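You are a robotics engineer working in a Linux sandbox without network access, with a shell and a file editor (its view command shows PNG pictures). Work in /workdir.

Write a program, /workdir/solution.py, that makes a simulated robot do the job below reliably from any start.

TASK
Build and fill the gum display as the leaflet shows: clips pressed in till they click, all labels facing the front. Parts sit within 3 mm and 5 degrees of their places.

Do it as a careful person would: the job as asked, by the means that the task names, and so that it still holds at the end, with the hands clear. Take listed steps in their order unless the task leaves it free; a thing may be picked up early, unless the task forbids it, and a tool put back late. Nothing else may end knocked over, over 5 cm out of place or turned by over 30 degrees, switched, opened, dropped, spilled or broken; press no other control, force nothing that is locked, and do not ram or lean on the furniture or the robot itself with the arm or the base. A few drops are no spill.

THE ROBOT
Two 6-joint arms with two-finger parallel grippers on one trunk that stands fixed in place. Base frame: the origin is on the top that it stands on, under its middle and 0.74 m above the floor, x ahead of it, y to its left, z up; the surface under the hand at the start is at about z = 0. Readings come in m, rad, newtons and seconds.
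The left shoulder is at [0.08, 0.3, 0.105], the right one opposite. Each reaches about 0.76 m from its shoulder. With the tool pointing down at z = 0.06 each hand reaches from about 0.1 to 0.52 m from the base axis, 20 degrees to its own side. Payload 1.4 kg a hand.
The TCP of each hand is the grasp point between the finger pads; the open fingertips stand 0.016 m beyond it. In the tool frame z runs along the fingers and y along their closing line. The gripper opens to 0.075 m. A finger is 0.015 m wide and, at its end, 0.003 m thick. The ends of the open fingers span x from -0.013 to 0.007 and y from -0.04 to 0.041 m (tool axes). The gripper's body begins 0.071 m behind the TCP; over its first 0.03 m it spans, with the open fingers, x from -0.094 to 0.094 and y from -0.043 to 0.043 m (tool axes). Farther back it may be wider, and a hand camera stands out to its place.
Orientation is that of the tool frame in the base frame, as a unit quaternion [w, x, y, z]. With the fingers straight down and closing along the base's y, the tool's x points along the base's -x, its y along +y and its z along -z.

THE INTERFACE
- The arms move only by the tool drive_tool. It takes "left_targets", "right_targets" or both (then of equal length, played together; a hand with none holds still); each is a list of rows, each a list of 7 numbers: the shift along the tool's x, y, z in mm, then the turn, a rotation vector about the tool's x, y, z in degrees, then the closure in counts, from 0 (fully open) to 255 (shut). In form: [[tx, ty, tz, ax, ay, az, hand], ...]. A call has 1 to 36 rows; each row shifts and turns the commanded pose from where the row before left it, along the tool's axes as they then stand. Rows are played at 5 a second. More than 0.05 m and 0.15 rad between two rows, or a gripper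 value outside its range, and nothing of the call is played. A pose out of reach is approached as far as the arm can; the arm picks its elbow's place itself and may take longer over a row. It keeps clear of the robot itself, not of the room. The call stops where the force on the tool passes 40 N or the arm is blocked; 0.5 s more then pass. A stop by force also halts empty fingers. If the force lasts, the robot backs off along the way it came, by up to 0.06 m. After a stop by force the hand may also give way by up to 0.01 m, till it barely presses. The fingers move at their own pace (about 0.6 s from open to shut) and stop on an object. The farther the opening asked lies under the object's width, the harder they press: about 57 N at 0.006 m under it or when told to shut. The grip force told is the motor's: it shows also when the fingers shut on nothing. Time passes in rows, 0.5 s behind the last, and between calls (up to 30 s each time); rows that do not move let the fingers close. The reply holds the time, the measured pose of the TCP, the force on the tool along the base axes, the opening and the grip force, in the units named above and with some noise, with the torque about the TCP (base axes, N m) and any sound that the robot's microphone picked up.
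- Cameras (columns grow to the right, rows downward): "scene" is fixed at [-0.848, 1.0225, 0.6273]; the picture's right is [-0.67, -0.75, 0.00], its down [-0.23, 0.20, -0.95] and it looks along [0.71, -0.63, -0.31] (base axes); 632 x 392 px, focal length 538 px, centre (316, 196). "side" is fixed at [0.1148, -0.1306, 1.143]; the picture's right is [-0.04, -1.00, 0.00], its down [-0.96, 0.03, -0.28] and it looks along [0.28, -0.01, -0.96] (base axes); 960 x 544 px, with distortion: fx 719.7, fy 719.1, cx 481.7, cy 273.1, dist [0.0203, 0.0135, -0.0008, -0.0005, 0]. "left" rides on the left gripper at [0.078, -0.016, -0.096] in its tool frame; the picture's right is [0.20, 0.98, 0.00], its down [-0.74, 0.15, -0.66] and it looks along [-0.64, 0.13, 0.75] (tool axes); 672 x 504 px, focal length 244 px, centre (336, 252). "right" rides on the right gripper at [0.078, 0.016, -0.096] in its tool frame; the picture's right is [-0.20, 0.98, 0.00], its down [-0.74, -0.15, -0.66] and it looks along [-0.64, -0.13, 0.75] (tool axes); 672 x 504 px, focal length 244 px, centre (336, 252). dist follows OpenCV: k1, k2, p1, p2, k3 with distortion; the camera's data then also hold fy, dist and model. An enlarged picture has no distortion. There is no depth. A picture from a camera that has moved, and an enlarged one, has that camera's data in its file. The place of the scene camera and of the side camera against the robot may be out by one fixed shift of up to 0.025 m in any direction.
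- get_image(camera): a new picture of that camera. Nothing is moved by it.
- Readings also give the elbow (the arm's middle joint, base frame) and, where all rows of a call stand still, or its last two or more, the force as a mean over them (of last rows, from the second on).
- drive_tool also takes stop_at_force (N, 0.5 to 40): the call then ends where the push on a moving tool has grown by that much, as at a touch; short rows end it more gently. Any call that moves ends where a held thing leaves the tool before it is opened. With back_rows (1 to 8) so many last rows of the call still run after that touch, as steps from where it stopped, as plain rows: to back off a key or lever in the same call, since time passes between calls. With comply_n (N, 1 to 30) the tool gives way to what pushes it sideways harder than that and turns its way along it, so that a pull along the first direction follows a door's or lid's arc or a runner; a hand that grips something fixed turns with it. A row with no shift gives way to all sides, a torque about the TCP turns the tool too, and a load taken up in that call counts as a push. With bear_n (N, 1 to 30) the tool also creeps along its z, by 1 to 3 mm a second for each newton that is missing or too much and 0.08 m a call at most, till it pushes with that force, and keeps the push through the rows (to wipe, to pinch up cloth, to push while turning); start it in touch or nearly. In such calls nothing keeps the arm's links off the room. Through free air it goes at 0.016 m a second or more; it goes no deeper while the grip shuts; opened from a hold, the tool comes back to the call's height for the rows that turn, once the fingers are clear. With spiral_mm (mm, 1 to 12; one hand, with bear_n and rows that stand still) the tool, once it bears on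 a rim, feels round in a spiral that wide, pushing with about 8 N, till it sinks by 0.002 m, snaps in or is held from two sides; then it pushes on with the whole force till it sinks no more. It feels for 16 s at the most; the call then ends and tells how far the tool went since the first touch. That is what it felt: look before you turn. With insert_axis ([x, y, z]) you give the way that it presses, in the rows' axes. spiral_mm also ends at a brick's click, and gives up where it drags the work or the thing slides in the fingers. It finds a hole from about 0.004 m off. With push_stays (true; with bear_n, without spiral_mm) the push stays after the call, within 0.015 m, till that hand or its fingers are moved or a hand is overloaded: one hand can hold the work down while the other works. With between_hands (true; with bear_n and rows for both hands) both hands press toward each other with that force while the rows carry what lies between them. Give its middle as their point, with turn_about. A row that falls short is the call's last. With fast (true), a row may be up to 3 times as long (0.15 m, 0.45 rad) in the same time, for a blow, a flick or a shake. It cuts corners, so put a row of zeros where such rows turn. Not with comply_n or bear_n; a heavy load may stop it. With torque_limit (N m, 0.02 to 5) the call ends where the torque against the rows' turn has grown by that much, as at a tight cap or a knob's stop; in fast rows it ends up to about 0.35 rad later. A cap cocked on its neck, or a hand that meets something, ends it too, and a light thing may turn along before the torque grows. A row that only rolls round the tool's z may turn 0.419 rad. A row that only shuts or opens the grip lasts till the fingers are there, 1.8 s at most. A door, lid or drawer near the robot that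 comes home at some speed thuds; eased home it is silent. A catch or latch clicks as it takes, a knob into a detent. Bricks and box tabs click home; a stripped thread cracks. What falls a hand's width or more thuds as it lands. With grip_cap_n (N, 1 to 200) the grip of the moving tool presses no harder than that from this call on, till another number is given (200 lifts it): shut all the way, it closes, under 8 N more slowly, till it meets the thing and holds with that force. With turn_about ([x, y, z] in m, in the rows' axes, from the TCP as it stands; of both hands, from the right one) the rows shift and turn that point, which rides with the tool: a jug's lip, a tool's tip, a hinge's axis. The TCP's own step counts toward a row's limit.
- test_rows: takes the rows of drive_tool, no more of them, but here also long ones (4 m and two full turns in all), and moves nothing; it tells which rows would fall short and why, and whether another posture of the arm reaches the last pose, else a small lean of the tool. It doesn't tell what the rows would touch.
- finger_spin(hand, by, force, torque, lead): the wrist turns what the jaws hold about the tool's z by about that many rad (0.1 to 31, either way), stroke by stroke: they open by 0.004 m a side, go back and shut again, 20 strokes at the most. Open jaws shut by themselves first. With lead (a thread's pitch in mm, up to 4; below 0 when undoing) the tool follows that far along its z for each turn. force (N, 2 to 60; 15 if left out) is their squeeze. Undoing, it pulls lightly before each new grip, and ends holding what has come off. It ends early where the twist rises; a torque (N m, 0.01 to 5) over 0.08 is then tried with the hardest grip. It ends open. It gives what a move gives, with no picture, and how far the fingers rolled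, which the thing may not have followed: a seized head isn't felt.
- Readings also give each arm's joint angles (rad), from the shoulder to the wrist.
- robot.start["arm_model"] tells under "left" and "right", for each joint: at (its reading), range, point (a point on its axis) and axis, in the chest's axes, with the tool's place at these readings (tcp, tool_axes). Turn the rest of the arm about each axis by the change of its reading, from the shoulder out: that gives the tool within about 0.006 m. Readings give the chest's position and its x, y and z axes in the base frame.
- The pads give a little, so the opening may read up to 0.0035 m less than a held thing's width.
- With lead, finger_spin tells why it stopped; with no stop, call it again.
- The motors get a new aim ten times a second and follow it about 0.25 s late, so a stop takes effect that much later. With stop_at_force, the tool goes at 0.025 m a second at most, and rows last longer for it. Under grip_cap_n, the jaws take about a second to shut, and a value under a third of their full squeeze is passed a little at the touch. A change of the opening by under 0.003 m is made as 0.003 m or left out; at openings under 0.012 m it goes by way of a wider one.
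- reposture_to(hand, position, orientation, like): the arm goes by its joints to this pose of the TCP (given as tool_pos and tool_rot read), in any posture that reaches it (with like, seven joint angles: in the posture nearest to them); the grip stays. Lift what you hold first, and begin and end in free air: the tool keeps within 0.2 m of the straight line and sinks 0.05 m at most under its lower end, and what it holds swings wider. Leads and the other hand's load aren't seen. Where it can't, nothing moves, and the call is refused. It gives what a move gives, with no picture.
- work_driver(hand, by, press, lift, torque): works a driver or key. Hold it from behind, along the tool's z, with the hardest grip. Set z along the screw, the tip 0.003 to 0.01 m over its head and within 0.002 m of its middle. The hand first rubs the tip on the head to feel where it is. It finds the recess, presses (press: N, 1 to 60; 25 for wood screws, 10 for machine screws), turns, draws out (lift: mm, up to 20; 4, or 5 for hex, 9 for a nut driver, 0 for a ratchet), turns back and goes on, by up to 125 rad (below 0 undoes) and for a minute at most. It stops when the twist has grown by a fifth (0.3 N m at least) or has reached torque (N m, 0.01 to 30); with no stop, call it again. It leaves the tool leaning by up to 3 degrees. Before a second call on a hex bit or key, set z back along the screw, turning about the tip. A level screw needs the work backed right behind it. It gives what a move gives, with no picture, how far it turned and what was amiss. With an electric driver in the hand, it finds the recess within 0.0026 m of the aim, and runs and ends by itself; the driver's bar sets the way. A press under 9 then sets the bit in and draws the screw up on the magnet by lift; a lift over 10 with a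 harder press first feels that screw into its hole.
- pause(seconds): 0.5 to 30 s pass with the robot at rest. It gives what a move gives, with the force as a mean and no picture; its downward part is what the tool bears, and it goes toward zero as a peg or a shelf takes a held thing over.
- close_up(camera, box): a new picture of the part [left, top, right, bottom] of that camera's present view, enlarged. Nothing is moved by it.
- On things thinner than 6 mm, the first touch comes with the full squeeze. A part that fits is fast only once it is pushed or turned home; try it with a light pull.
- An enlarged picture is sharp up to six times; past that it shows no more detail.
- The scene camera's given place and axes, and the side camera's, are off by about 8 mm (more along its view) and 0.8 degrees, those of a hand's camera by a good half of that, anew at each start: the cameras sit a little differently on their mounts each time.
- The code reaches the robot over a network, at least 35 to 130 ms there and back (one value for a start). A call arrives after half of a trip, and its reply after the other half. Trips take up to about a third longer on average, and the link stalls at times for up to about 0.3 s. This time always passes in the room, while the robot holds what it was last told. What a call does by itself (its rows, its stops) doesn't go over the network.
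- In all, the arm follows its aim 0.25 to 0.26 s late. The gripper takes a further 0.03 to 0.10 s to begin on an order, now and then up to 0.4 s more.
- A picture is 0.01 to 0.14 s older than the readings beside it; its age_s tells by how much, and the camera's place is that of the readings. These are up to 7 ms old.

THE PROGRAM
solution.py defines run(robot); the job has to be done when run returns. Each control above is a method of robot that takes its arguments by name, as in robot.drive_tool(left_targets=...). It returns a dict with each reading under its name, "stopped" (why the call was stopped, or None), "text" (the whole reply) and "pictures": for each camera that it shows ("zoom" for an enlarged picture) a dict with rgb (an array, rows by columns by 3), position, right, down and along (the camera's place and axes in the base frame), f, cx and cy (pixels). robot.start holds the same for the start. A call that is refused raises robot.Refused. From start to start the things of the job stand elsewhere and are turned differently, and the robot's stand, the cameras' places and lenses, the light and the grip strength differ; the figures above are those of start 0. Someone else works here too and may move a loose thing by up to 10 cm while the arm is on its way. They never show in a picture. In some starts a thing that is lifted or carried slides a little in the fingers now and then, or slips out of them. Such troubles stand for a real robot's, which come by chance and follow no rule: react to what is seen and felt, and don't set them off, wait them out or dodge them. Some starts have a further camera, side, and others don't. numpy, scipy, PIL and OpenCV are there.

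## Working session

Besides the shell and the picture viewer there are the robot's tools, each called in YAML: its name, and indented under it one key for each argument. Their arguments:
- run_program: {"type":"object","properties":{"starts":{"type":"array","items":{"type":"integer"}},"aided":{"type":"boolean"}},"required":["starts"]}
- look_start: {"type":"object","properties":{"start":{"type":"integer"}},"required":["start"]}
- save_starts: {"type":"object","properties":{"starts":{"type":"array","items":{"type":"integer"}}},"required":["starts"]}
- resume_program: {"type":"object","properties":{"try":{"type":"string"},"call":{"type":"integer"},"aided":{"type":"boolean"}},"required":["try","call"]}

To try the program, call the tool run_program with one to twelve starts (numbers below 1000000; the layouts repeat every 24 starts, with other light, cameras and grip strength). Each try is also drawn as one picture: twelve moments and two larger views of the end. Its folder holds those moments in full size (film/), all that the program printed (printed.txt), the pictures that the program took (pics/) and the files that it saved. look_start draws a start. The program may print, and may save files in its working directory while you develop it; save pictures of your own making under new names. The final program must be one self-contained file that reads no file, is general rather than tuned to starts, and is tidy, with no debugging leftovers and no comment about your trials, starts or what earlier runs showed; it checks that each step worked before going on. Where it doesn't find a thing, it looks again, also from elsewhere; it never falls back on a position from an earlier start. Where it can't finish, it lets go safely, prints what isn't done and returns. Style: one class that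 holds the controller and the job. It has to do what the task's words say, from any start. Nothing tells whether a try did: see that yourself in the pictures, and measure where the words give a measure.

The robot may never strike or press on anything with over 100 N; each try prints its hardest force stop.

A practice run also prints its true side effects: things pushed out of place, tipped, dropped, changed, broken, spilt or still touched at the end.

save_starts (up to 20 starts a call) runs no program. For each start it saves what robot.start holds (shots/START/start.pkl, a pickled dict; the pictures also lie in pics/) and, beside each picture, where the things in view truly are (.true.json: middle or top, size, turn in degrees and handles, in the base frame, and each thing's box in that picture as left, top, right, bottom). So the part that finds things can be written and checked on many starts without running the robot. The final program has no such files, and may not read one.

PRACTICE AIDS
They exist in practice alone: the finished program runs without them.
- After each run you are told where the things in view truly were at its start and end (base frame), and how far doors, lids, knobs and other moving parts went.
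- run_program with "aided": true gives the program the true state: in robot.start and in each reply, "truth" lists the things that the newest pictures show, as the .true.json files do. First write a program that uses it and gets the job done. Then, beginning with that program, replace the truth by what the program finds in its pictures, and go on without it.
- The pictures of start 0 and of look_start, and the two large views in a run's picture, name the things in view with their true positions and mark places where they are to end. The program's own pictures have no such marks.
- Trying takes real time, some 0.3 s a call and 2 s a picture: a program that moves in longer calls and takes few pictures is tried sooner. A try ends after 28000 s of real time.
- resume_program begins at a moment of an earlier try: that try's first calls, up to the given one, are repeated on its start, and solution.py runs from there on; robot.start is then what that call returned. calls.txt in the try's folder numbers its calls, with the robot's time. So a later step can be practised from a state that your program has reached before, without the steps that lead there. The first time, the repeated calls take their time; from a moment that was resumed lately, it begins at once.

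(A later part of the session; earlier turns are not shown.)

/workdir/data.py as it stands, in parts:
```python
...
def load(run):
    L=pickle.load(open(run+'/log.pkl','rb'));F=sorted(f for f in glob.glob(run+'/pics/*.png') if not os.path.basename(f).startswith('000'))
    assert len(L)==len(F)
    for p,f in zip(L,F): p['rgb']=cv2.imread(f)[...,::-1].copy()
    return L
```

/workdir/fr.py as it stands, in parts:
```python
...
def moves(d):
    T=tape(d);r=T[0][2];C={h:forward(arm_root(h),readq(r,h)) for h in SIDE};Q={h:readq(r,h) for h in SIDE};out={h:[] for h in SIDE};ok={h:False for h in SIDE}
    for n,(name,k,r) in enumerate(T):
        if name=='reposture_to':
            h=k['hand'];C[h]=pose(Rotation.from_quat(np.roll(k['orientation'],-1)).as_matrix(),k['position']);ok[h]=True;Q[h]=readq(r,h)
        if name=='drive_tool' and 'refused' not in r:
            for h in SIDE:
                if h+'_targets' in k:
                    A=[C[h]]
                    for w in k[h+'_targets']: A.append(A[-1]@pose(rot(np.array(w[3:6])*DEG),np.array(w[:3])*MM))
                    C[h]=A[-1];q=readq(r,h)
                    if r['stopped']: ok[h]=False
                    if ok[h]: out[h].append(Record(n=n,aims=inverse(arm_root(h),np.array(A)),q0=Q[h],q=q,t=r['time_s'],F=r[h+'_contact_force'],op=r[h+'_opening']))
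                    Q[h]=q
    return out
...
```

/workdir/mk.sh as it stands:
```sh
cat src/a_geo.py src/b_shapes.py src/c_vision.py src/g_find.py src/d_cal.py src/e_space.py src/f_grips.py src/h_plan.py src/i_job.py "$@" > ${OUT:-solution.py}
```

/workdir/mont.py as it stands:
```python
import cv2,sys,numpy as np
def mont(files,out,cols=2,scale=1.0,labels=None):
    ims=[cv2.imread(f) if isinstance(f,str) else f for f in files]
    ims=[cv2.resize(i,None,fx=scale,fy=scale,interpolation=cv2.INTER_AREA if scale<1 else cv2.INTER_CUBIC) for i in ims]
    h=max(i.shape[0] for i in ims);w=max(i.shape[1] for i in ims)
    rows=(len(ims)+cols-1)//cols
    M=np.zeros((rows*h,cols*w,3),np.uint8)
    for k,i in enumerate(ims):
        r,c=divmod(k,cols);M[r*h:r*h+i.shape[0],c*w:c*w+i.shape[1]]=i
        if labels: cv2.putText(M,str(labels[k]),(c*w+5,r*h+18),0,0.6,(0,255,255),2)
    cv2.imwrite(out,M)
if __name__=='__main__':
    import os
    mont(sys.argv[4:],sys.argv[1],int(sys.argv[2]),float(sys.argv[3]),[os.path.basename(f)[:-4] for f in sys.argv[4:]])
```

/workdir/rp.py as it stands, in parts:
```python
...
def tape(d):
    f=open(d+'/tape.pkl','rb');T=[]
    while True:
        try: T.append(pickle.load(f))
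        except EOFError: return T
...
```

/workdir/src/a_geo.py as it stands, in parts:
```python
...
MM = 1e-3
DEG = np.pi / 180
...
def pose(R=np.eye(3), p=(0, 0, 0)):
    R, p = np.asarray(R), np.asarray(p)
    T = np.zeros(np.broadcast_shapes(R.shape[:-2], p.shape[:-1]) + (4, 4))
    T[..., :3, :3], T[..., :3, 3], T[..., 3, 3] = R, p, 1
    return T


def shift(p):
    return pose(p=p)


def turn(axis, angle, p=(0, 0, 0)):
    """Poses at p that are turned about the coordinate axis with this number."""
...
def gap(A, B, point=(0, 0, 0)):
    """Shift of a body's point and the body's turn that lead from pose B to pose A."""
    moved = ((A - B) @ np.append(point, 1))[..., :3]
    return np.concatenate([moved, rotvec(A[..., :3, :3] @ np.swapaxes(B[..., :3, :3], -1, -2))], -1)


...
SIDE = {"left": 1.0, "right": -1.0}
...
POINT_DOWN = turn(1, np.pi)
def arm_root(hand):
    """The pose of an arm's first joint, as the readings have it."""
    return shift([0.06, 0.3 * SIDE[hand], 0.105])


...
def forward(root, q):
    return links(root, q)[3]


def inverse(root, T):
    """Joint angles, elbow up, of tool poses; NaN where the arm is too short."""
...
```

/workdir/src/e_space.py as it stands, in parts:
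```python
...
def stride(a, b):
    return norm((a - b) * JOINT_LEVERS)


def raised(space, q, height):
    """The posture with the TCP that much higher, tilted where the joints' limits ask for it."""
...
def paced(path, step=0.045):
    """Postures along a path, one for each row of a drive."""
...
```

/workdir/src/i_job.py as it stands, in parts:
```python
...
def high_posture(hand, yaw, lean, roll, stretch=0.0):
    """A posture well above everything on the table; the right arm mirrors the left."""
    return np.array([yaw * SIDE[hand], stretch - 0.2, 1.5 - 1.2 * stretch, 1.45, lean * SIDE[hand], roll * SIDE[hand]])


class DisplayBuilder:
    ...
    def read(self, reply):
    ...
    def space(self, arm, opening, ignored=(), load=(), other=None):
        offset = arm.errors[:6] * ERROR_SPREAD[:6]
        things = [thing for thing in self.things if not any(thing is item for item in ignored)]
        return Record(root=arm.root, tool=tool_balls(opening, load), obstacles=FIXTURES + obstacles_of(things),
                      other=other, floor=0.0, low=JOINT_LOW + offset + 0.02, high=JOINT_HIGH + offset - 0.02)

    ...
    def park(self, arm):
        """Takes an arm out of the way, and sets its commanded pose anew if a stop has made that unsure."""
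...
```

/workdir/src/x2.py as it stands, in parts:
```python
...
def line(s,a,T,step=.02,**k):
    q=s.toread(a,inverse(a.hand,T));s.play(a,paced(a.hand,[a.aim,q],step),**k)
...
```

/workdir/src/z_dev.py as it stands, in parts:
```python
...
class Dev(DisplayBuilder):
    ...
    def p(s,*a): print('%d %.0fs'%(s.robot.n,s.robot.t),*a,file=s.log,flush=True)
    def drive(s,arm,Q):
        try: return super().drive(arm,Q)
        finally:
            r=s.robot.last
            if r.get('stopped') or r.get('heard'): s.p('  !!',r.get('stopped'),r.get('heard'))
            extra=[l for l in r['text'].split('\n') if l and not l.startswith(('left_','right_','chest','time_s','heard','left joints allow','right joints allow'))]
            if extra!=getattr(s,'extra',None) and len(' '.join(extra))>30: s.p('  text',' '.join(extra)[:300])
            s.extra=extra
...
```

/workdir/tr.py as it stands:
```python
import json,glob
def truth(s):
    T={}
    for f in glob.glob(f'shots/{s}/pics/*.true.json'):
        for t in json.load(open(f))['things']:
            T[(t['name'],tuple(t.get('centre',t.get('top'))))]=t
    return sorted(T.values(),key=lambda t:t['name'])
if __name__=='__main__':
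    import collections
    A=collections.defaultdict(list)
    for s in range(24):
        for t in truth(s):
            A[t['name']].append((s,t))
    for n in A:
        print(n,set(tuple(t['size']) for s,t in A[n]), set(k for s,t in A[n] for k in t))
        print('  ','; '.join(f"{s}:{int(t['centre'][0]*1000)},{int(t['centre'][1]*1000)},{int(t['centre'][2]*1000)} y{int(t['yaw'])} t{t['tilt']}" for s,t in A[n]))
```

View /workdir/v/a.png

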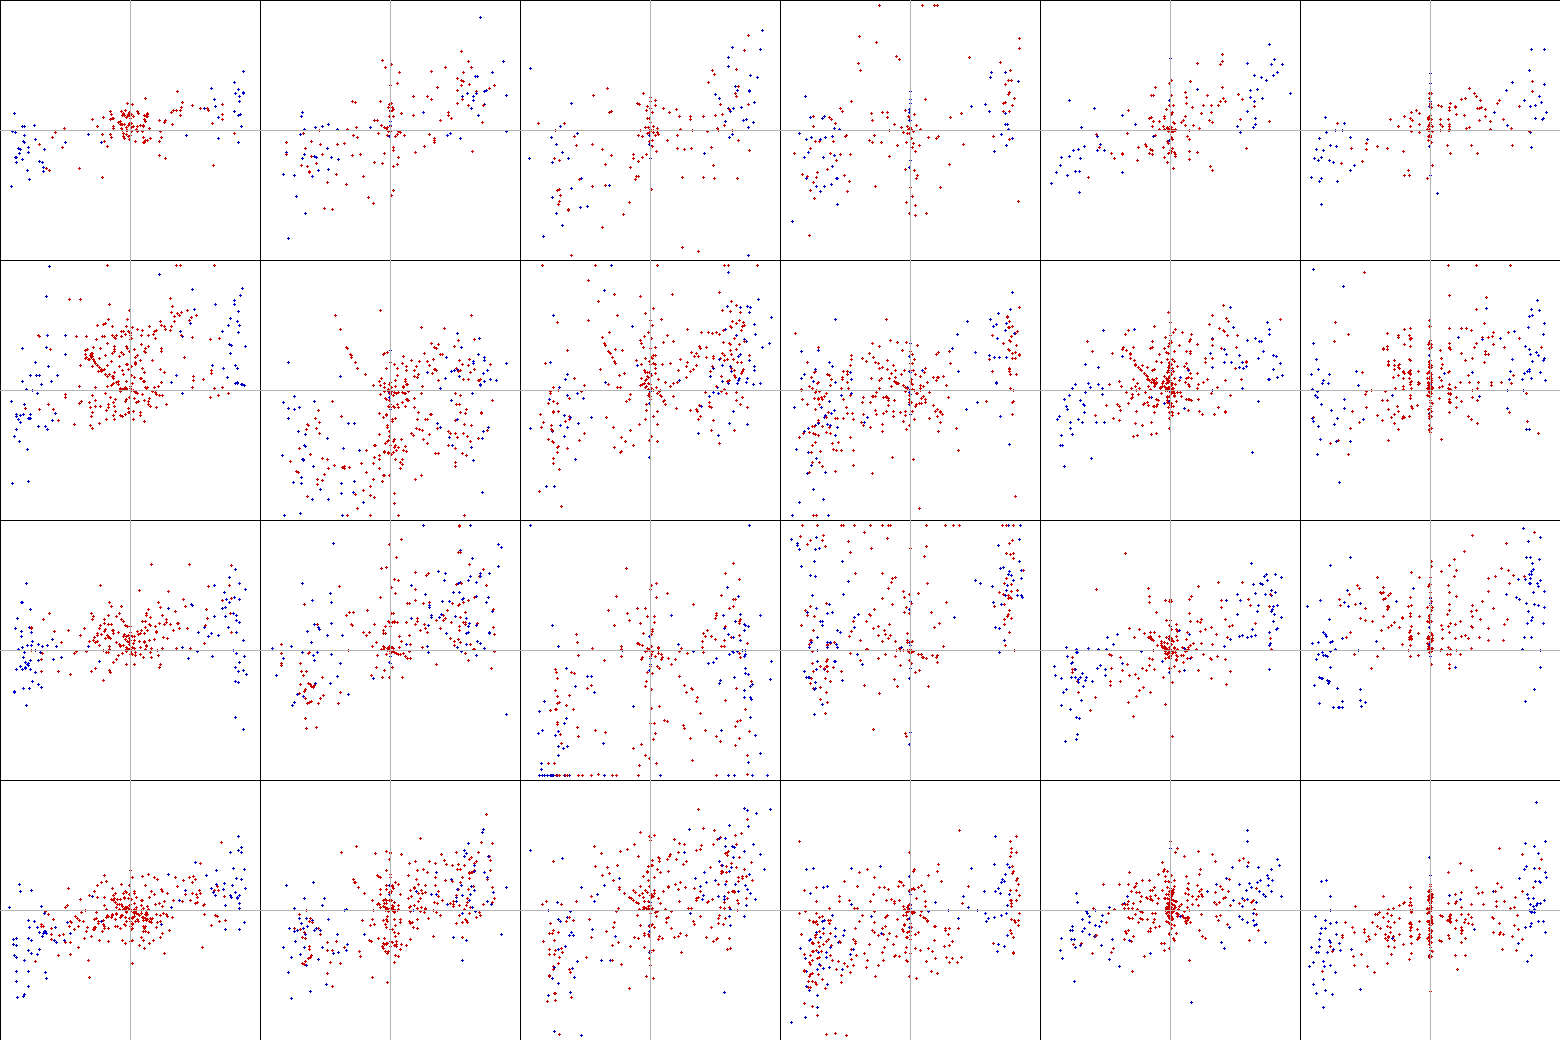

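```bash
cd /workdir && cat > t1.py <<'E'
exec(open('/workdir/fr.py').read().split("if __name__")[0])
for d in sys.argv[1:]:
    M=moves(d)
    for h in SIDE:
        print(d,h)
        P=[m for m in M[h] if stride(m.aims[-1],high_posture(h,1,0,0))<.002]
        for m in P[::max(1,len(P)//9)]:
            print('  ',m.n,((m.aims[-1]-m.q)/DEG).round(2),(gap(forward(arm_root(h),m.aims[-1]),forward(arm_root(h),m.q))*U).round(1),m.F)
T=tape(sys.argv[1]);print(T[346][1]);print(T[346][2]['text'])
E
python t1.py runs/019_start0 runs/019_start18; sed -n '345,347p' runs/019_start0/calls.txt | cut -c1-600
```

```text
runs/019_start0 left
   23 [ 0.3   0.19 -0.29  0.27  0.4  -0.51] [ 0.2 -0.2  0.4 -0.5 -0.4  0.6] [-0.5, -0.5, -1.8]
   51 [ 0.59  0.06 -0.83  0.48  0.4   0.8 ] [-1.7  0.9  3.3  0.2 -0.2 -0.3] [-0.5, -0.8, -5.2]
   133 [ 0.38 -0.09 -0.08  0.01  0.03  0.11] [-1.4  0.8  0.7  0.1 -0.1  0.3] [-0.7, -3.4, -5.9]
   170 [ 0.15  0.03 -0.76  0.58  0.39 -0.17] [ 0.1 -1.   3.  -0.1 -0.4  0.2] [1.2, 0.0, -0.1]
   216 [ 0.41 -0.28 -0.23  0.06  0.3   0.8 ] [-1.5  0.4  2.1  0.4 -0.2 -0.4] [1.1, -0.2, -3.1]
   263 [-0.12  0.14 -0.95  0.57 -0.27 -0.17] [-0.2 -0.   3.5  0.3  0.   0.1] [1.8, -1.9, -5.0]
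   299 [ 0.47  0.01  0.03 -0.08  0.21 -0.01] [-1.   1.  -0.1 -0.1 -0.2  0.4] [0.1, -1.8, -4.0]
   461 [ 0.04  0.   -0.29  0.17 -0.17  0.1 ] [-0.7  0.3  1.2  0.2  0.1  0. ] [1.8, 1.2, -0.3]
   509 [ 0.15 -0.28 -0.04  0.18  0.14 -0.4 ] [-0.7 -1.2  1.1 -0.  -0.3  0.5] [-0.3, -2.8, -3.4]
   752 [ 0.37 -0.67  0.83 -0.05 -0.19 -0.01] [-3.5 -1.5 -1.3 -0.   0.2  0.4] [0.9, 0.7, -0.3]
runs/019_start0 right
   40 [-0.37 -0.07 -0.01 -0.05 -0.32  0.18] [-0.4 -0.3  0.4  0.1 -0.4 -0.4] [0.5, -0.8, 1.4]
   110 [-0.47 -0.29  0.24  0.07 -0.08 -0.3 ] [-2.5  0.2 -0.1  0.   0.1 -0.2] [-0.3, 1.7, -2.1]
   147 [-0.39  0.28 -0.45  0.77 -0.19  0.17] [-1.7  0.8  0.4  0.6  0.1 -0.5] [1.3, -1.9, 2.9]
   190 [-0.3  -0.19 -0.03  0.32 -0.01 -0.  ] [-2.   0.8  0.6  0.1  0.1 -0.3] [1.1, -2.2, 2.6]
   243 [-0.29 -0.18 -0.33  0.42  0.22  0.11] [-2.3  0.3  1.9 -0.2  0.1 -0.5] [3.6, -3.4, 4.6]
   278 [-0.28 -0.41  0.18  0.02  0.27  0.29] [-2.3  0.3  0.7 -0.2  0.  -0.7] [2.3, -2.2, 2.9]
   324 [-0.24 -0.66  0.07  0.56 -0.33  0.01] [-2.3  3.4  1.7  0.1 -0.3 -0.1] [1.5, 0.4, 0.5]
   413 [-0.51 -0.34 -0.96  0.98  0.1  -0.52] [-4.   0.9  5.  -0.4  0.1 -0.1] [-0.2, 2.8, -3.6]
   501 [-0.59 -0.58 -0.28  0.65 -0.11  0.17] [-3.7  1.9  3.  -0.1 -0.3 -0.7] [1.8, -1.2, 1.4]
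   579 [-0.94 -0.71 -0.03  0.56 -0.69 -0.52] [-4.2  2.1  2.4  0.1 -0.5 -0.2] [2.1, -2.5, 4.2]
   724 [-0.92 -0.93  0.08  0.38 -0.62 -0.39] [-4.2  2.1  2.9 -0.2 -0.6 -0.3] [-0.9, 2.0, -4.6]
runs/019_start18 left
   23 [ 0.33 -0.01 -0.08  0.04  0.38 -0.28] [-0.1 -0.   0.4 -0.2 -0.4  0.4] [0.5, -0.8, 0.4]
   85 [-0.2   0.76 -1.37  0.79 -0.3   0.01] [ 0.7  1.2  2.9 -0.   0.3 -0.1] [1.0, 1.1, 0.3]
   163 [-0.32  1.   -0.99  0.48 -0.08 -0.58] [ 2.6  1.3  0.5 -0.5  0.1  0.2] [1.8, -0.5, -0.4]
   246 [-0.18  0.64 -0.8   0.1  -0.42  0.12] [ 1.   2.7  1.3  0.3  0.3 -0.1] [-0.7, -4.0, -6.0]
   323 [-0.33  0.73 -1.19  0.65 -0.59 -0.01] [ 0.5  1.5  2.3  0.1  0.6 -0.1] [-1.0, -2.2, -5.3]
   398 [ 0.36 -0.04 -0.68  0.22  0.15 -0.18] [-0.6  0.8  3.2  0.3 -0.4  0.5] [-0.6, -0.1, -4.0]
   457 [ 0.28 -0.33 -0.19 -0.02  0.02 -0.52] [-0.8  0.1  2.2  0.3 -0.5  0.7] [0.3, -1.7, -5.2]
   555 [ 0.6  -0.06 -0.97  0.7   0.11  0.69] [-2.9  0.6  4.2  0.4 -0.  -0.1] [-1.8, -2.5, -5.0]
   815 [ 0.17  0.45 -1.76  0.88 -0.03 -0.51] [ 0.2  1.1  5.9  0.3 -0.4  0.6] [0.5, -1.6, -4.1]
   861 [-0.04  0.56 -1.52  0.79 -0.19 -0.52] [ 0.6  1.   4.4  0.1 -0.1  0.5] [-0.5, -4.2, -5.0]
runs/019_start18 right
   40 [-0.22  0.24 -0.16  0.06 -0.1   0.28] [ 0.  -0.8 -0.2  0.2 -0.1 -0.4] [0.3, 1.0, -1.6]
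   62 [ 0.03  0.05 -0.82  0.73 -0.03 -0.11] [-0.6  1.1  3.1 -0.  -0.   0.1] [0.0, 2.6, -4.6]
   100 [-0.34 -0.63  0.84 -0.08 -0.49 -0.12] [-1.7  2.4 -1.5  0.3 -0.3 -0. ] [0.9, -1.2, 3.2]
   140 [-0.29 -0.19 -0.03  0.21 -0.29 -0.4 ] [-1.3  0.7  0.7  0.1 -0.1  0.2] [2.6, -2.2, 4.6]
   182 [-0.46 -0.47 -0.2   0.16 -0.57 -0.39] [-1.3  0.9  2.6 -0.2 -0.6  0.1] [2.4, -1.4, 1.8]
   221 [-0.28 -0.89  0.22  0.3  -0.3  -0.29] [-2.6  3.   2.1 -0.2 -0.3  0.1] [0.4, 1.0, -2.0]
   261 [-0.62 -0.44  0.44  0.03 -0.1  -0.01] [-3.1  0.5 -0.4  0.1 -0.1 -0.6] [1.4, -2.4, 3.6]
   299 [-0.77 -0.09  0.14 -0.   -0.32 -0.17] [-2.3 -0.9 -0.3  0.2 -0.2 -0.5] [1.7, -1.6, 2.7]
   339 [-0.3  -0.13  0.3  -0.09 -0.17  0.11] [-0.9  0.1 -0.8  0.2 -0.1 -0.3] [1.2, -0.8, 0.4]
   360 [-0.48  0.11 -0.25 -0.36 -0.04 -0.57] [-0.7 -3.2  1.1 -0.5 -0.1  0.1] [-0.5, 1.4, -2.6]
   391 [-0.84  0.01 -0.67  0.18 -0.39 -0.18] [-1.8 -1.9  3.  -0.2 -0.5 -0.5] [-1.3, 1.5, -3.9]
   422 [-0.71 -0.25 -0.58  0.36 -0.11 -0.98] [-3.4 -1.1  3.4 -0.5 -0.   0.2] [0.1, 1.9, -2.7]
   450 [-0.61 -0.16 -0.07 -0.25 -0.16 -0.69] [-1.8 -2.1  1.2 -0.5 -0.2  0.1] [1.5, 1.7, -4.5]
   481 [-0.4   0.12 -0.26 -0.04 -0.13  0.11] [-0.5 -1.5  0.8 -0.1 -0.2 -0.5] [-1.1, 3.3, -5.1]
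   551 [-0.48  0.28 -1.21  0.46 -0.44 -0.57] [-0.3 -1.7  4.3 -0.3 -0.4  0.2] [2.4, -1.5, 0.2]
   575 [ 0.25 -0.32 -0.27 -0.01  0.3   0.28] [ 0.2  0.4  2.5 -0.6 -0.2 -0.1] [1.7, -1.9, 2.5]
   803 [-0.88  0.66 -0.85  0.15 -0.33 -0.79] [-1.3 -4.1  1.4 -0.  -0.  -0. ] [-0.1, 3.8, -5.7]
{'left_targets': [[-0.38576373192011904, -0.5615156094275764, -1.7794170620864525, 0.053761370256934074, 0.14188439772076442, -0.08169938143517448, 255.0]]}
time_s: 501.5
left_tool_pos: [0.3826, -0.188, 0.0414]
left_tool_rot: [0.256, 0.594, 0.732, -0.216]
left_contact_force: [4.0, -3.3, 1.0]
left_wrist_torque: [-0.04, 0.01, -0.01]
left_opening: 0.002
left_grip_force: 56.8
left_joint angles: [0.932, 0.89, 0.0, 0.974, 0.644, 1.293, -0.339]
left_elbow: [0.1941, 0.119, 0.271]
right_tool_pos: [0.1895, -0.5029, 0.2456]
right_tool_rot: [0.169, 0.471, 0.861, -0.094]
right_contact_force: [0.6, -0.1, 0.5]
right_wrist_torque: [-0.03, 0.02, -0.04]
right_opening: 0.0131
right_grip_force: 0.0
right_joint angles: [-1.002, -0.195, 0.0, 1.506, 1.44, 1.571, 0.0]
right_elbow: [0.043, -0.2738, 0.364]
left joints allow a turn about the tool's z of: [1.745, -2.443]
chest position: [-0.0, 0.0001, 0.105]
chest axes: [[1.0, 0.0, 0.0], [0.0, 1.0, 0.0], [0.0, 0.0, 1.0]]
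345 500.7 s drive_tool
346 501.5 s drive_tool
347 504.1 s drive_tool
```

```bash
cd /workdir && cat > t1.py <<'E'
src=open('/workdir/fr.py').read().split("if __name__")[0].replace("np.array(w[3:6])*DEG","RR(np.array(w[3:6]))").replace("np.array(w[:3])*MM","RP(np.array(w[:3]))").replace("C[h]=A[-1];","C[h]=RC(A[-1]);")
exec(src)
def rc(a,b): return lambda T: pose(Rotation.from_quat(Rotation.from_matrix(T[:3,:3]).as_quat().round(b)).as_matrix(),T[:3,3].round(a))
I=lambda T:T
for name,RP,RR,RC in [('none',lambda p:p*MM,lambda r:r*DEG,I)]+[('row%d,%d'%(a,b),lambda p,a=a:p.round(a)*MM,lambda r,b=b:r.round(b)*DEG,I) for a,b in((1,1),(1,2),(2,2),(1,9),(9,1))]+[('rad%d'%b,lambda p:p*MM,lambda r,b=b:(r*DEG).round(b),I) for b in (3,4)]+[('call%d,%d'%ab,lambda p:p*MM,lambda r:r*DEG,rc(*ab)) for ab in((4,3),(4,4),(4,9))]:
    o=[]
    for d in sys.argv[1:]:
        M=moves(d)
        for h in SIDE:
            P=[m for m in M[h] if abs(m.q-m.q0).max()>.3]
            g=np.array([gap(forward(arm_root(h),m.aims[-1]),forward(arm_root(h),m.q))*U for m in P]);o+=[np.sqrt((g[:,:3]**2).mean()),np.sqrt((g[:,3:]**2).mean())]
    print(name,np.array(o))
E
python t1.py runs/019_start0 runs/019_start18
```

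```text
none [1.6  0.34 2.37 0.42 2.3  0.41 1.86 0.36]
row1,1 [5.65 0.87 4.14 0.77 6.46 1.45 4.06 0.7 ]
row1,2 [1.59 0.33 2.11 0.4  2.13 0.42 1.74 0.35]
row2,2 [1.63 0.33 2.17 0.4  2.28 0.42 1.76 0.35]
row1,9 [1.57 0.34 2.3  0.42 2.11 0.41 1.83 0.36]
row9,1 [5.75 0.87 4.7  0.77 6.82 1.45 4.03 0.7 ]
rad3 [2.88 0.56 2.53 0.45 3.76 0.49 2.37 0.58]
rad4 [1.59 0.34 2.39 0.44 2.36 0.42 1.85 0.36]
call4,3 [1.76 0.37 2.46 0.53 3.21 0.61 3.49 0.44]
call4,4 [1.59 0.34 2.73 0.43 2.35 0.42 1.94 0.36]
call4,9 [1.61 0.34 2.38 0.42 2.3  0.41 1.91 0.36]
```

```bash
cd /workdir && cat > t1.py <<'E'
exec(open('/workdir/fr.py').read().split("if __name__")[0])
M=moves('runs/019_start0')
for h,a,b in (('left',339,347),('right',547,554),('left',727,737)):
    for m in M[h]:
        if a<=m.n<=b: print(m.n,len(m.aims)-1,'da',((m.aims[-1]-m.aims[0])/DEG).round(2),'dq',((m.q-m.q0)/DEG).round(2),'lag',((m.aims[-1]-m.q)/DEG).round(2))
E
python t1.py
```

```text
339 2 da [ 0.66  0.82  4.72 -5.39  0.4   0.55] dq [ 0.39  1.1   4.24 -5.55  0.64  0.51] lag [ 0.18  0.11 -0.1  -0.11  0.29  0.34]
342 1 da [ 0.63  0.86 -0.84 -0.05  1.07  0.45] dq [ 0.61  0.4   0.24 -0.33  0.67  0.58] lag [ 0.2   0.58 -1.18  0.17  0.68  0.21]
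343 1 da [ 0.01  0.52 -0.27 -0.58  0.39 -0.14] dq [ 0.04  0.92 -0.88  0.04  0.79  0.  ] lag [ 0.16  0.18 -0.57 -0.45  0.28  0.07]
344 1 da [-0.02 -0.24  0.37 -0.37 -0.24 -0.08] dq [-0.    0.17 -0.38  0.03  0.   -0.  ] lag [ 0.15 -0.23  0.18 -0.85  0.04 -0.  ]
345 1 da [-0.02 -0.34  0.59 -0.39 -0.24 -0.08] dq [-0.01 -0.31  1.26 -1.43 -0.4  -0.05] lag [ 0.14 -0.25 -0.49  0.19  0.19 -0.03]
346 1 da [-0.01 -0.15 -0.16  0.47 -0.   -0.05] dq [-0.03 -0.4   0.57 -0.05  0.01 -0.01] lag [ 0.16  0.   -1.22  0.71  0.18 -0.07]
347 10 da [-0.05  1.77  2.49  0.82 -0.49 -0.03] dq [ 0.04 -0.09  0.7   0.28 -0.24  0.06] lag [ 0.08  1.86  0.57  1.25 -0.07 -0.16]
547 3 da [-0.19  0.98  5.84 -6.84 -0.05 -0.19] dq [ 0.01  0.91  5.27 -6.47 -0.   -0.28] lag [ 0.51 -0.41  0.67 -0.72  0.01  0.25]
550 1 da [ 0.45 -0.22  1.8  -2.2   0.23  0.93] dq [ 0.37  0.07  2.   -2.33  0.13  0.8 ] lag [ 0.6  -0.7   0.48 -0.59  0.11  0.39]
551 1 da [ 0.09 -0.29  0.71 -0.78  0.1   0.14] dq [ 0.17 -0.09  1.   -1.13  0.09  0.12] lag [ 0.52 -0.89  0.19 -0.24  0.12  0.41]
552 1 da [-0.05 -0.12 -0.17  0.21  0.    0.01] dq [-0.07  0.02 -0.04  0.06 -0.09 -0.12] lag [ 0.55 -1.04  0.05 -0.09  0.21  0.55]
553 1 da [-0.   -0.13 -0.15  0.18  0.06  0.09] dq [ 0.   -0.11  0.    0.   -0.   -0.  ] lag [ 0.54 -1.05 -0.1   0.09  0.27  0.63]
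554 7 da [ 0.01  0.46  0.98 -0.31 -0.03  0.  ] dq [ 0.01 -0.12  0.62 -0.23  0.11  0.29] lag [ 0.54 -0.48  0.26  0.01  0.13  0.35]
727 1 da [ 0.57  1.14 -0.15 -0.72  0.43  0.46] dq [ 0.5   1.82 -0.53 -0.12  0.64  0.8 ] lag [ 0.19  0.45 -0.98 -0.26  0.66  0.13]
730 1 da [ 0.04  2.12 -3.09  0.75  0.77  0.61] dq [ 0.1   1.78 -2.49  0.37  0.67  0.52] lag [ 0.13  0.79 -1.58  0.13  0.76  0.21]
731 1 da [-0.07 -0.07  1.07 -0.87  0.1   0.08] dq [ 0.01  0.62 -0.85  0.09  0.19  0.04] lag [ 0.06  0.1   0.34 -0.83  0.67  0.25]
732 1 da [-0.04 -0.42  1.15 -0.58 -0.05  0.02] dq [-0.09 -0.25  1.35 -1.63  0.12  0.  ] lag [ 0.11 -0.07  0.14  0.22  0.49  0.27]
733 1 da [ 0.01 -0.27  0.34  0.4  -0.13  0.02] dq [ 0.11  0.02  0.38 -0.26  0.09  0.52] lag [ 0.01 -0.36  0.1   0.88  0.27 -0.23]
734 1 da [-0.05 -0.28  0.11  0.56 -0.18 -0.29] dq [-0.04 -0.17  0.4  -0.22  0.02 -0.13] lag [-0.   -0.47 -0.19  1.66  0.06 -0.4 ]
735 1 da [-0.03 -0.18 -0.13  0.69 -0.2  -0.22] dq [-0.04  0.01 -0.04  0.07 -0.01 -0.16] lag [ 0.01 -0.65 -0.28  2.28 -0.12 -0.46]
736 1 da [-0.   -0.18 -0.1   0.65 -0.19 -0.12] dq [-0.06 -0.09 -0.09  0.18 -0.1  -0.12] lag [ 0.07 -0.74 -0.29  2.75 -0.21 -0.46]
737 14 da [-0.06  0.06 10.48 -3.01 -1.84 -0.17] dq [ 0.04 -2.25  9.38 -6.75  0.52 -0.52] lag [-0.03  1.57  0.81  6.48 -2.57 -0.11]
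```

```bash
cd /workdir && cat > src/x1.py <<'E'
def run(robot):
    s=Dev(robot);rng=np.random.default_rng(1);L=[]
    for arm in s.arms.values():
        s.drive(arm,paced([arm.q, raised(s.space(arm, 0), arm.q, 0.07), np.r_[arm.q[0], -0.1, 1.5, 1.4, 0, arm.q[5]]]))
    for arm in s.arms.values(): s.park(arm)
    arm=s.arms['right'];q0=inverse(arm.root,shift([.44,-.2,.13])@turn(1,-.4)@POINT_DOWN);print(q0)
    s.drive(arm,paced([arm.aim,q0]))
    def rec(tag): L.append((tag,arm.aim.copy(),arm.q.copy(),s.robot.t,s.robot.last['right_contact_force'],s.robot.last['right_wrist_torque']))
    for k in range(10):
        s.drive(arm,(q0+rng.normal(0,.6*DEG,6))[None]);rec('step')
        s.read(s.robot.pause(seconds=.5));rec('pause')
        s.read(s.robot.pause(seconds=1));rec('pause')
        s.drive(arm,arm.aim[None]);rec('hold')
    for k in [*range(0,12),*range(12,-12,-1),*range(-12,6)]:
        s.drive(arm,np.array([q0+k*.12*DEG]*2));rec('stair')
    pat=np.array([1,1,-1,1,1,1])*DEG
    for name,amp in (('d1',[1,-.8,.6,-.4,0]),('d2',np.repeat([1,-.8,.6,-.4,.25,0],2)),('d3',[1.5*(-1)**k*(1-k/14) for k in range(15)]),('none',[0]*5)):
        for k in range(10):
            s.drive(arm,q0+rng.normal(0,.8*DEG,6)+np.outer(amp,pat));rec(name)
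    pickle.dump(L,open('id.pkl','wb'))
E
sh mk.sh src/z_dev.py src/x1.py
```

```text
(no output)
```

run_program:
  starts: [0,1,2]

```text
start 0: the program ran to its end; ended at 208 s after 141 calls; force stops 0; side effects: none; picture: runs/020_start0/film.png
truly, at the start (base frame, m): display base middle [0.434, -0.169, 0.019], turned -76.0 degrees; mint gum pot middle [0.428, -0.362, 0.038], turned -100.0 degrees; mint gum pot middle [0.33, -0.359, 0.038], turned 28.0 degrees; strawberry gum pot middle [0.18, -0.268, 0.038], turned -176.0 degrees; strawberry gum pot middle [0.64, -0.39, 0.038], turned 76.0 degrees; lemon gum pot middle [0.516, -0.637, 0.038], turned -28.0 degrees; lemon gum pot middle [0.493, -0.428, 0.038], turned -91.0 degrees; header sign middle [0.428, -0.541, 0.089], turned -173.0 degrees; lane divider middle [0.381, -0.003, 0.02], turned -83.0 degrees; lane divider middle [0.293, 0.087, 0.02], turned -83.0 degrees; lane divider middle [0.254, 0.359, 0.005], turned 113.0 degrees; lane divider middle [0.471, 0.106, 0.005], turned -139.0 degrees; front rail middle [0.409, 0.254, 0.013], turned 18.0 degrees; pusher middle [0.153, -0.065, 0.012], turned -103.0 degrees; mint price ticket middle [0.419, -0.467, 0.004], turned -167.0 degrees; pusher middle [0.232, 0.023, 0.012], turned 86.0 degrees
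truly, at the end (base frame, m): display base middle [0.434, -0.169, 0.019], turned -76.0 degrees; mint gum pot middle [0.428, -0.362, 0.038], turned -100.0 degrees; mint gum pot middle [0.33, -0.359, 0.038], turned 28.0 degrees; strawberry gum pot middle [0.18, -0.268, 0.038], turned -176.0 degrees; strawberry gum pot middle [0.64, -0.39, 0.038], turned 76.0 degrees; lemon gum pot middle [0.516, -0.637, 0.038], turned -28.0 degrees; lemon gum pot middle [0.493, -0.428, 0.038], turned -91.0 degrees; header sign middle [0.428, -0.541, 0.089], turned -173.0 degrees; lane divider middle [0.381, -0.003, 0.02], turned -83.0 degrees; lane divider middle [0.293, 0.087, 0.02], turned -83.0 degrees; lane divider middle [0.254, 0.359, 0.005], turned 113.0 degrees; lane divider middle [0.471, 0.106, 0.005], turned -139.0 degrees; front rail middle [0.409, 0.254, 0.013], turned 18.0 degrees; pusher middle [0.153, -0.065, 0.012], turned -103.0 degrees; mint price ticket middle [0.419, -0.467, 0.004], turned -167.0 degrees; pusher middle [0.232, 0.023, 0.012], turned 86.0 degrees
[0.27 0.27 1.51 0.98 0.11 0.25]

start 1: the program ran to its end; ended at 214 s after 141 calls; force stops 0; side effects: none; picture: runs/020_start1/film.png
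truly, at the start (base frame, m): display base middle [0.353, -0.088, 0.019], turned -73.0 degrees; mint gum pot middle [0.478, -0.622, 0.038], turned 120.0 degrees; mint gum pot middle [0.188, -0.253, 0.038], turned -163.0 degrees; strawberry gum pot middle [0.129, -0.398, 0.038], turned -147.0 degrees; strawberry gum pot middle [0.415, -0.316, 0.038], turned 36.0 degrees; lemon gum pot middle [0.331, -0.331, 0.038], turned 177.0 degrees; lemon gum pot middle [0.301, -0.582, 0.038], turned -146.0 degrees; header sign middle [0.443, -0.518, 0.089], turned -166.0 degrees; lane divider middle [0.156, -0.172, 0.005], turned 122.0 degrees; lane divider middle [0.253, 0.096, 0.005], turned 105.0 degrees; lane divider middle [0.119, -0.016, 0.005], turned -151.0 degrees; lane divider middle [0.342, 0.382, 0.005], turned 164.0 degrees; front rail middle [0.232, 0.214, 0.005], turned -143.0 degrees; pusher middle [0.448, 0.286, 0.012], turned 95.0 degrees; mint price ticket middle [0.208, -0.347, 0.004], turned -116.0 degrees; pusher middle [0.446, 0.113, 0.012], turned -162.0 degrees
truly, at the end (base frame, m): display base middle [0.353, -0.088, 0.019], turned -73.0 degrees; mint gum pot middle [0.478, -0.622, 0.038], turned 120.0 degrees; mint gum pot middle [0.188, -0.253, 0.038], turned -163.0 degrees; strawberry gum pot middle [0.129, -0.398, 0.038], turned -147.0 degrees; strawberry gum pot middle [0.415, -0.316, 0.038], turned 36.0 degrees; lemon gum pot middle [0.331, -0.331, 0.038], turned 177.0 degrees; lemon gum pot middle [0.301, -0.582, 0.038], turned -146.0 degrees; header sign middle [0.443, -0.518, 0.089], turned -166.0 degrees; lane divider middle [0.156, -0.172, 0.005], turned 122.0 degrees; lane divider middle [0.253, 0.096, 0.005], turned 105.0 degrees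; lane divider middle [0.119, -0.016, 0.005], turned -151.0 degrees; lane divider middle [0.342, 0.382, 0.005], turned 164.0 degrees; front rail middle [0.232, 0.214, 0.005], turned -143.0 degrees; pusher middle [0.448, 0.286, 0.012], turned 95.0 degrees; mint price ticket middle [0.208, -0.347, 0.004], turned -116.0 degrees; pusher middle [0.446, 0.113, 0.012], turned -162.0 degrees
[0.27 0.27 1.51 0.98 0.11 0.25]

start 2: the program ran to its end; ended at 206 s after 141 calls; force stops 0; side effects: none; picture: runs/020_start2/film.png
truly, at the start (base frame, m): display base middle [0.415, 0.197, 0.019], turned 2.0 degrees; mint gum pot middle [0.401, -0.014, 0.038], turned -54.0 degrees; mint gum pot middle [0.163, 0.283, 0.038], turned 153.0 degrees; strawberry gum pot middle [0.207, 0.062, 0.038], turned 5.0 degrees; strawberry gum pot middle [0.277, -0.027, 0.038], turned -127.0 degrees; lemon gum pot middle [0.484, -0.019, 0.038], turned -96.0 degrees; lemon gum pot middle [0.269, -0.278, 0.038], turned -33.0 degrees; header sign middle [0.296, -0.181, 0.089], turned 165.0 degrees; lane divider middle [0.465, 0.397, 0.005], turned -133.0 degrees; lane divider middle [0.33, 0.464, 0.005], turned 55.0 degrees; lane divider middle [0.694, 0.428, 0.005], turned -25.0 degrees; lane divider middle [0.314, 0.582, 0.005], turned -109.0 degrees; front rail middle [0.455, 0.702, 0.005], turned -82.0 degrees; pusher middle [0.638, 0.62, 0.012], turned -26.0 degrees; mint price ticket middle [0.136, 0.003, 0.004], turned -80.0 degrees; pusher middle [0.455, 0.557, 0.012], turned 80.0 degrees
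truly, at the end (base frame, m): display base middle [0.415, 0.197, 0.019], turned 2.0 degrees; mint gum pot middle [0.401, -0.014, 0.038], turned -54.0 degrees; mint gum pot middle [0.163, 0.283, 0.038], turned 153.0 degrees; strawberry gum pot middle [0.207, 0.062, 0.038], turned 5.0 degrees; strawberry gum pot middle [0.277, -0.027, 0.038], turned -127.0 degrees; lemon gum pot middle [0.484, -0.019, 0.038], turned -96.0 degrees; lemon gum pot middle [0.269, -0.278, 0.038], turned -33.0 degrees; header sign middle [0.296, -0.181, 0.089], turned 165.0 degrees; lane divider middle [0.465, 0.397, 0.005], turned -133.0 degrees; lane divider middle [0.33, 0.464, 0.005], turned 55.0 degrees; lane divider middle [0.694, 0.428, 0.005], turned -25.0 degrees; lane divider middle [0.314, 0.582, 0.005], turned -109.0 degrees; front rail middle [0.455, 0.702, 0.005], turned -82.0 degrees; pusher middle [0.638, 0.62, 0.012], turned -26.0 degrees; mint price ticket middle [0.136, 0.003, 0.004], turned -80.0 degrees; pusher middle [0.455, 0.557, 0.012], turned 80.0 degrees
[0.27 0.27 1.51 0.98 0.11 0.25]
```

```bash
cd /workdir && cat > t1.py <<'E'
exec(open('/workdir/rp.py').read())
W=260;im=np.full((3*W,6*W,3),255,np.uint8)
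for s in range(3):
    L=pickle.load(open(f'runs/020_start{s}/id.pkl','rb'))
    if s==0:
        for a,b in list(zip(L,L[1:]))[3:19]: print(b[0][:5].ljust(5),'da',((b[1]-a[1])/DEG).round(2),'dq',((b[2]-a[2])/DEG).round(2),'lag',((b[1]-b[2])/DEG).round(2))
    for n in ('step','hold','d1','d2','d3','none'):
        G=np.array([(l[1]-l[2])/DEG for l in L if l[0]==n]);C=np.array([gap(forward(np.eye(4),l[1]),forward(np.eye(4),l[2]))*U for l in L if l[0]==n]);print(s,n,G.mean(0),G.std(0),C.std(0)[:3])
    S=[l for l in L if l[0]=='stair'];q0=S[0][1]
    for j in range(6):
        P=np.array([[j*W+W/2+(l[1]-q0)[j]/DEG*75,s*W+W/2-(l[2]-q0)[j]/DEG*75] for l in S]).astype(np.int32)
        cv2.line(im,(j*W,s*W+W),(j*W+W,s*W),(200,200,200));cv2.polylines(im,[P],False,(0,0,200));[cv2.circle(im,tuple(map(int,p)),2,(200,0,0),-1) for p in P];cv2.rectangle(im,(j*W,s*W),(j*W+W,s*W+W),0)
cv2.imwrite('v/a.png',im)
E
python t1.py
```

```text
step  da [-0.53 -0.14  0.02  0.96 -0.53  0.06] dq [-0.25 -0.02 -0.02  0.51 -0.11  0.11] lag [-0.2   0.05  0.12  0.06 -0.14  0.12]
pause da [0. 0. 0. 0. 0. 0.] dq [ 0.01  0.   -0.   -0.   -0.    0.06] lag [-0.2   0.05  0.13  0.06 -0.13  0.06]
pause da [0. 0. 0. 0. 0. 0.] dq [0. 0. 0. 0. 0. 0.] lag [-0.2   0.05  0.13  0.06 -0.13  0.06]
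hold  da [0. 0. 0. 0. 0. 0.] dq [0. 0. 0. 0. 0. 0.] lag [-0.2   0.05  0.13  0.06 -0.13  0.06]
step  da [-0.12 -0.45 -0.51  0.18  0.01 -0.5 ] dq [-0.33 -0.06 -0.03  0.15 -0.2  -0.28] lag [ 0.01 -0.33 -0.36  0.09  0.07 -0.16]
pause da [0. 0. 0. 0. 0. 0.] dq [ 0.02 -0.01 -0.    0.    0.04 -0.01] lag [-0.01 -0.32 -0.35  0.09  0.03 -0.15]
pause da [0. 0. 0. 0. 0. 0.] dq [0. 0. 0. 0. 0. 0.] lag [-0.01 -0.32 -0.35  0.09  0.03 -0.15]
hold  da [0. 0. 0. 0. 0. 0.] dq [0. 0. 0. 0. 0. 0.] lag [-0.01 -0.32 -0.35  0.09  0.03 -0.15]
step  da [-0.03 -0.06  0.29 -0.52  0.75  0.78] dq [ 0.08 -0.17 -0.05 -0.37  0.7   0.63] lag [-0.12 -0.2  -0.01 -0.06  0.08 -0.  ]
pause da [0. 0. 0. 0. 0. 0.] dq [ 0.01 -0.01 -0.01 -0.   -0.    0.  ] lag [-0.13 -0.19 -0.   -0.06  0.09 -0.  ]
pause da [0. 0. 0. 0. 0. 0.] dq [0. 0. 0. 0. 0. 0.] lag [-0.13 -0.19 -0.   -0.06  0.09 -0.  ]
hold  da [0. 0. 0. 0. 0. 0.] dq [0. 0. 0. 0. 0. 0.] lag [-0.13 -0.19 -0.   -0.06  0.09 -0.  ]
step  da [-1.16 -0.98 -0.11 -0.09 -0.65 -0.47] dq [-0.96 -0.71 -0.    0.01 -0.26 -0.34] lag [-0.33 -0.46 -0.11 -0.16 -0.3  -0.14]
pause da [0. 0. 0. 0. 0. 0.] dq [0. 0. 0. 0. 0. 0.] lag [-0.33 -0.46 -0.11 -0.16 -0.3  -0.14]
pause da [0. 0. 0. 0. 0. 0.] dq [0. 0. 0. 0. 0. 0.] lag [-0.33 -0.46 -0.11 -0.16 -0.3  -0.14]
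hold  da [0. 0. 0. 0. 0. 0.] dq [0. 0. 0. 0. 0. 0.] lag [-0.33 -0.46 -0.11 -0.16 -0.3  -0.14]
0 step [-0.02 -0.11  0.   -0.14 -0.01  0.01] [0.16 0.26 0.17 0.2  0.22 0.11] [0.86 0.85 1.87]
0 hold [-0.02 -0.09 -0.01 -0.14  0.01  0.  ] [0.16 0.24 0.15 0.2  0.23 0.11] [0.76 0.86 1.84]
0 d1 [-0.03 -0.   -0.21  0.13  0.03  0.04] [0.05 0.11 0.14 0.12 0.11 0.11] [0.54 0.31 1.  ]
0 d2 [-0.05 -0.12  0.03 -0.04 -0.11 -0.19] [0.07 0.06 0.15 0.15 0.13 0.08] [0.39 0.64 0.72]
0 d3 [-0.07 -0.02 -0.13  0.08 -0.05 -0.13] [0.08 0.08 0.15 0.15 0.14 0.08] [0.3  0.34 0.37]
0 none [-0.19 -0.06 -0.11  0.13 -0.22 -0.17] [0.16 0.3  0.27 0.28 0.23 0.12] [0.49 1.09 1.42]
1 step [-0.13 -0.13 -0.    0.04 -0.   -0.07] [0.17 0.34 0.16 0.19 0.31 0.13] [0.96 1.1  2.3 ]
1 hold [-0.14 -0.12 -0.01  0.03 -0.01 -0.08] [0.17 0.33 0.16 0.18 0.32 0.13] [0.96 1.14 2.34]
1 d1 [ 0.05 -0.14 -0.11  0.05  0.04  0.08] [0.08 0.13 0.25 0.19 0.09 0.11] [0.71 0.51 0.9 ]
1 d2 [-0.03 -0.   -0.08 -0.01 -0.02 -0.12] [0.07 0.11 0.19 0.22 0.13 0.12] [0.45 0.6  0.39]
1 d3 [-0.09 -0.01 -0.13  0.07 -0.07 -0.12] [0.1  0.15 0.24 0.16 0.06 0.15] [0.46 0.8  0.35]
1 none [-0.07 -0.14 -0.14  0.21 -0.04 -0.1 ] [0.19 0.23 0.34 0.24 0.34 0.15] [0.69 1.09 1.55]
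2 step [ 0.02 -0.12 -0.07  0.04  0.05  0.05] [0.15 0.29 0.15 0.19 0.29 0.14] [1.   0.65 1.74]
2 hold [ 0.02 -0.13 -0.07  0.04  0.03  0.06] [0.16 0.3  0.16 0.18 0.3  0.14] [1.03 0.68 1.79]
2 d1 [-0.02 -0.02 -0.23  0.15  0.02  0.09] [0.1  0.13 0.16 0.17 0.12 0.07] [0.5  0.55 0.65]
2 d2 [-0.04 -0.07  0.01 -0.01 -0.13 -0.12] [0.04 0.12 0.19 0.24 0.09 0.12] [0.42 0.39 0.46]
2 d3 [-0.09  0.01 -0.16  0.1  -0.1  -0.1 ] [0.08 0.13 0.17 0.14 0.07 0.09] [0.42 0.65 0.35]
2 none [-0.15 -0.16 -0.06  0.09 -0.04 -0.18] [0.16 0.42 0.3  0.31 0.23 0.08] [0.79 1.04 1.78]
```

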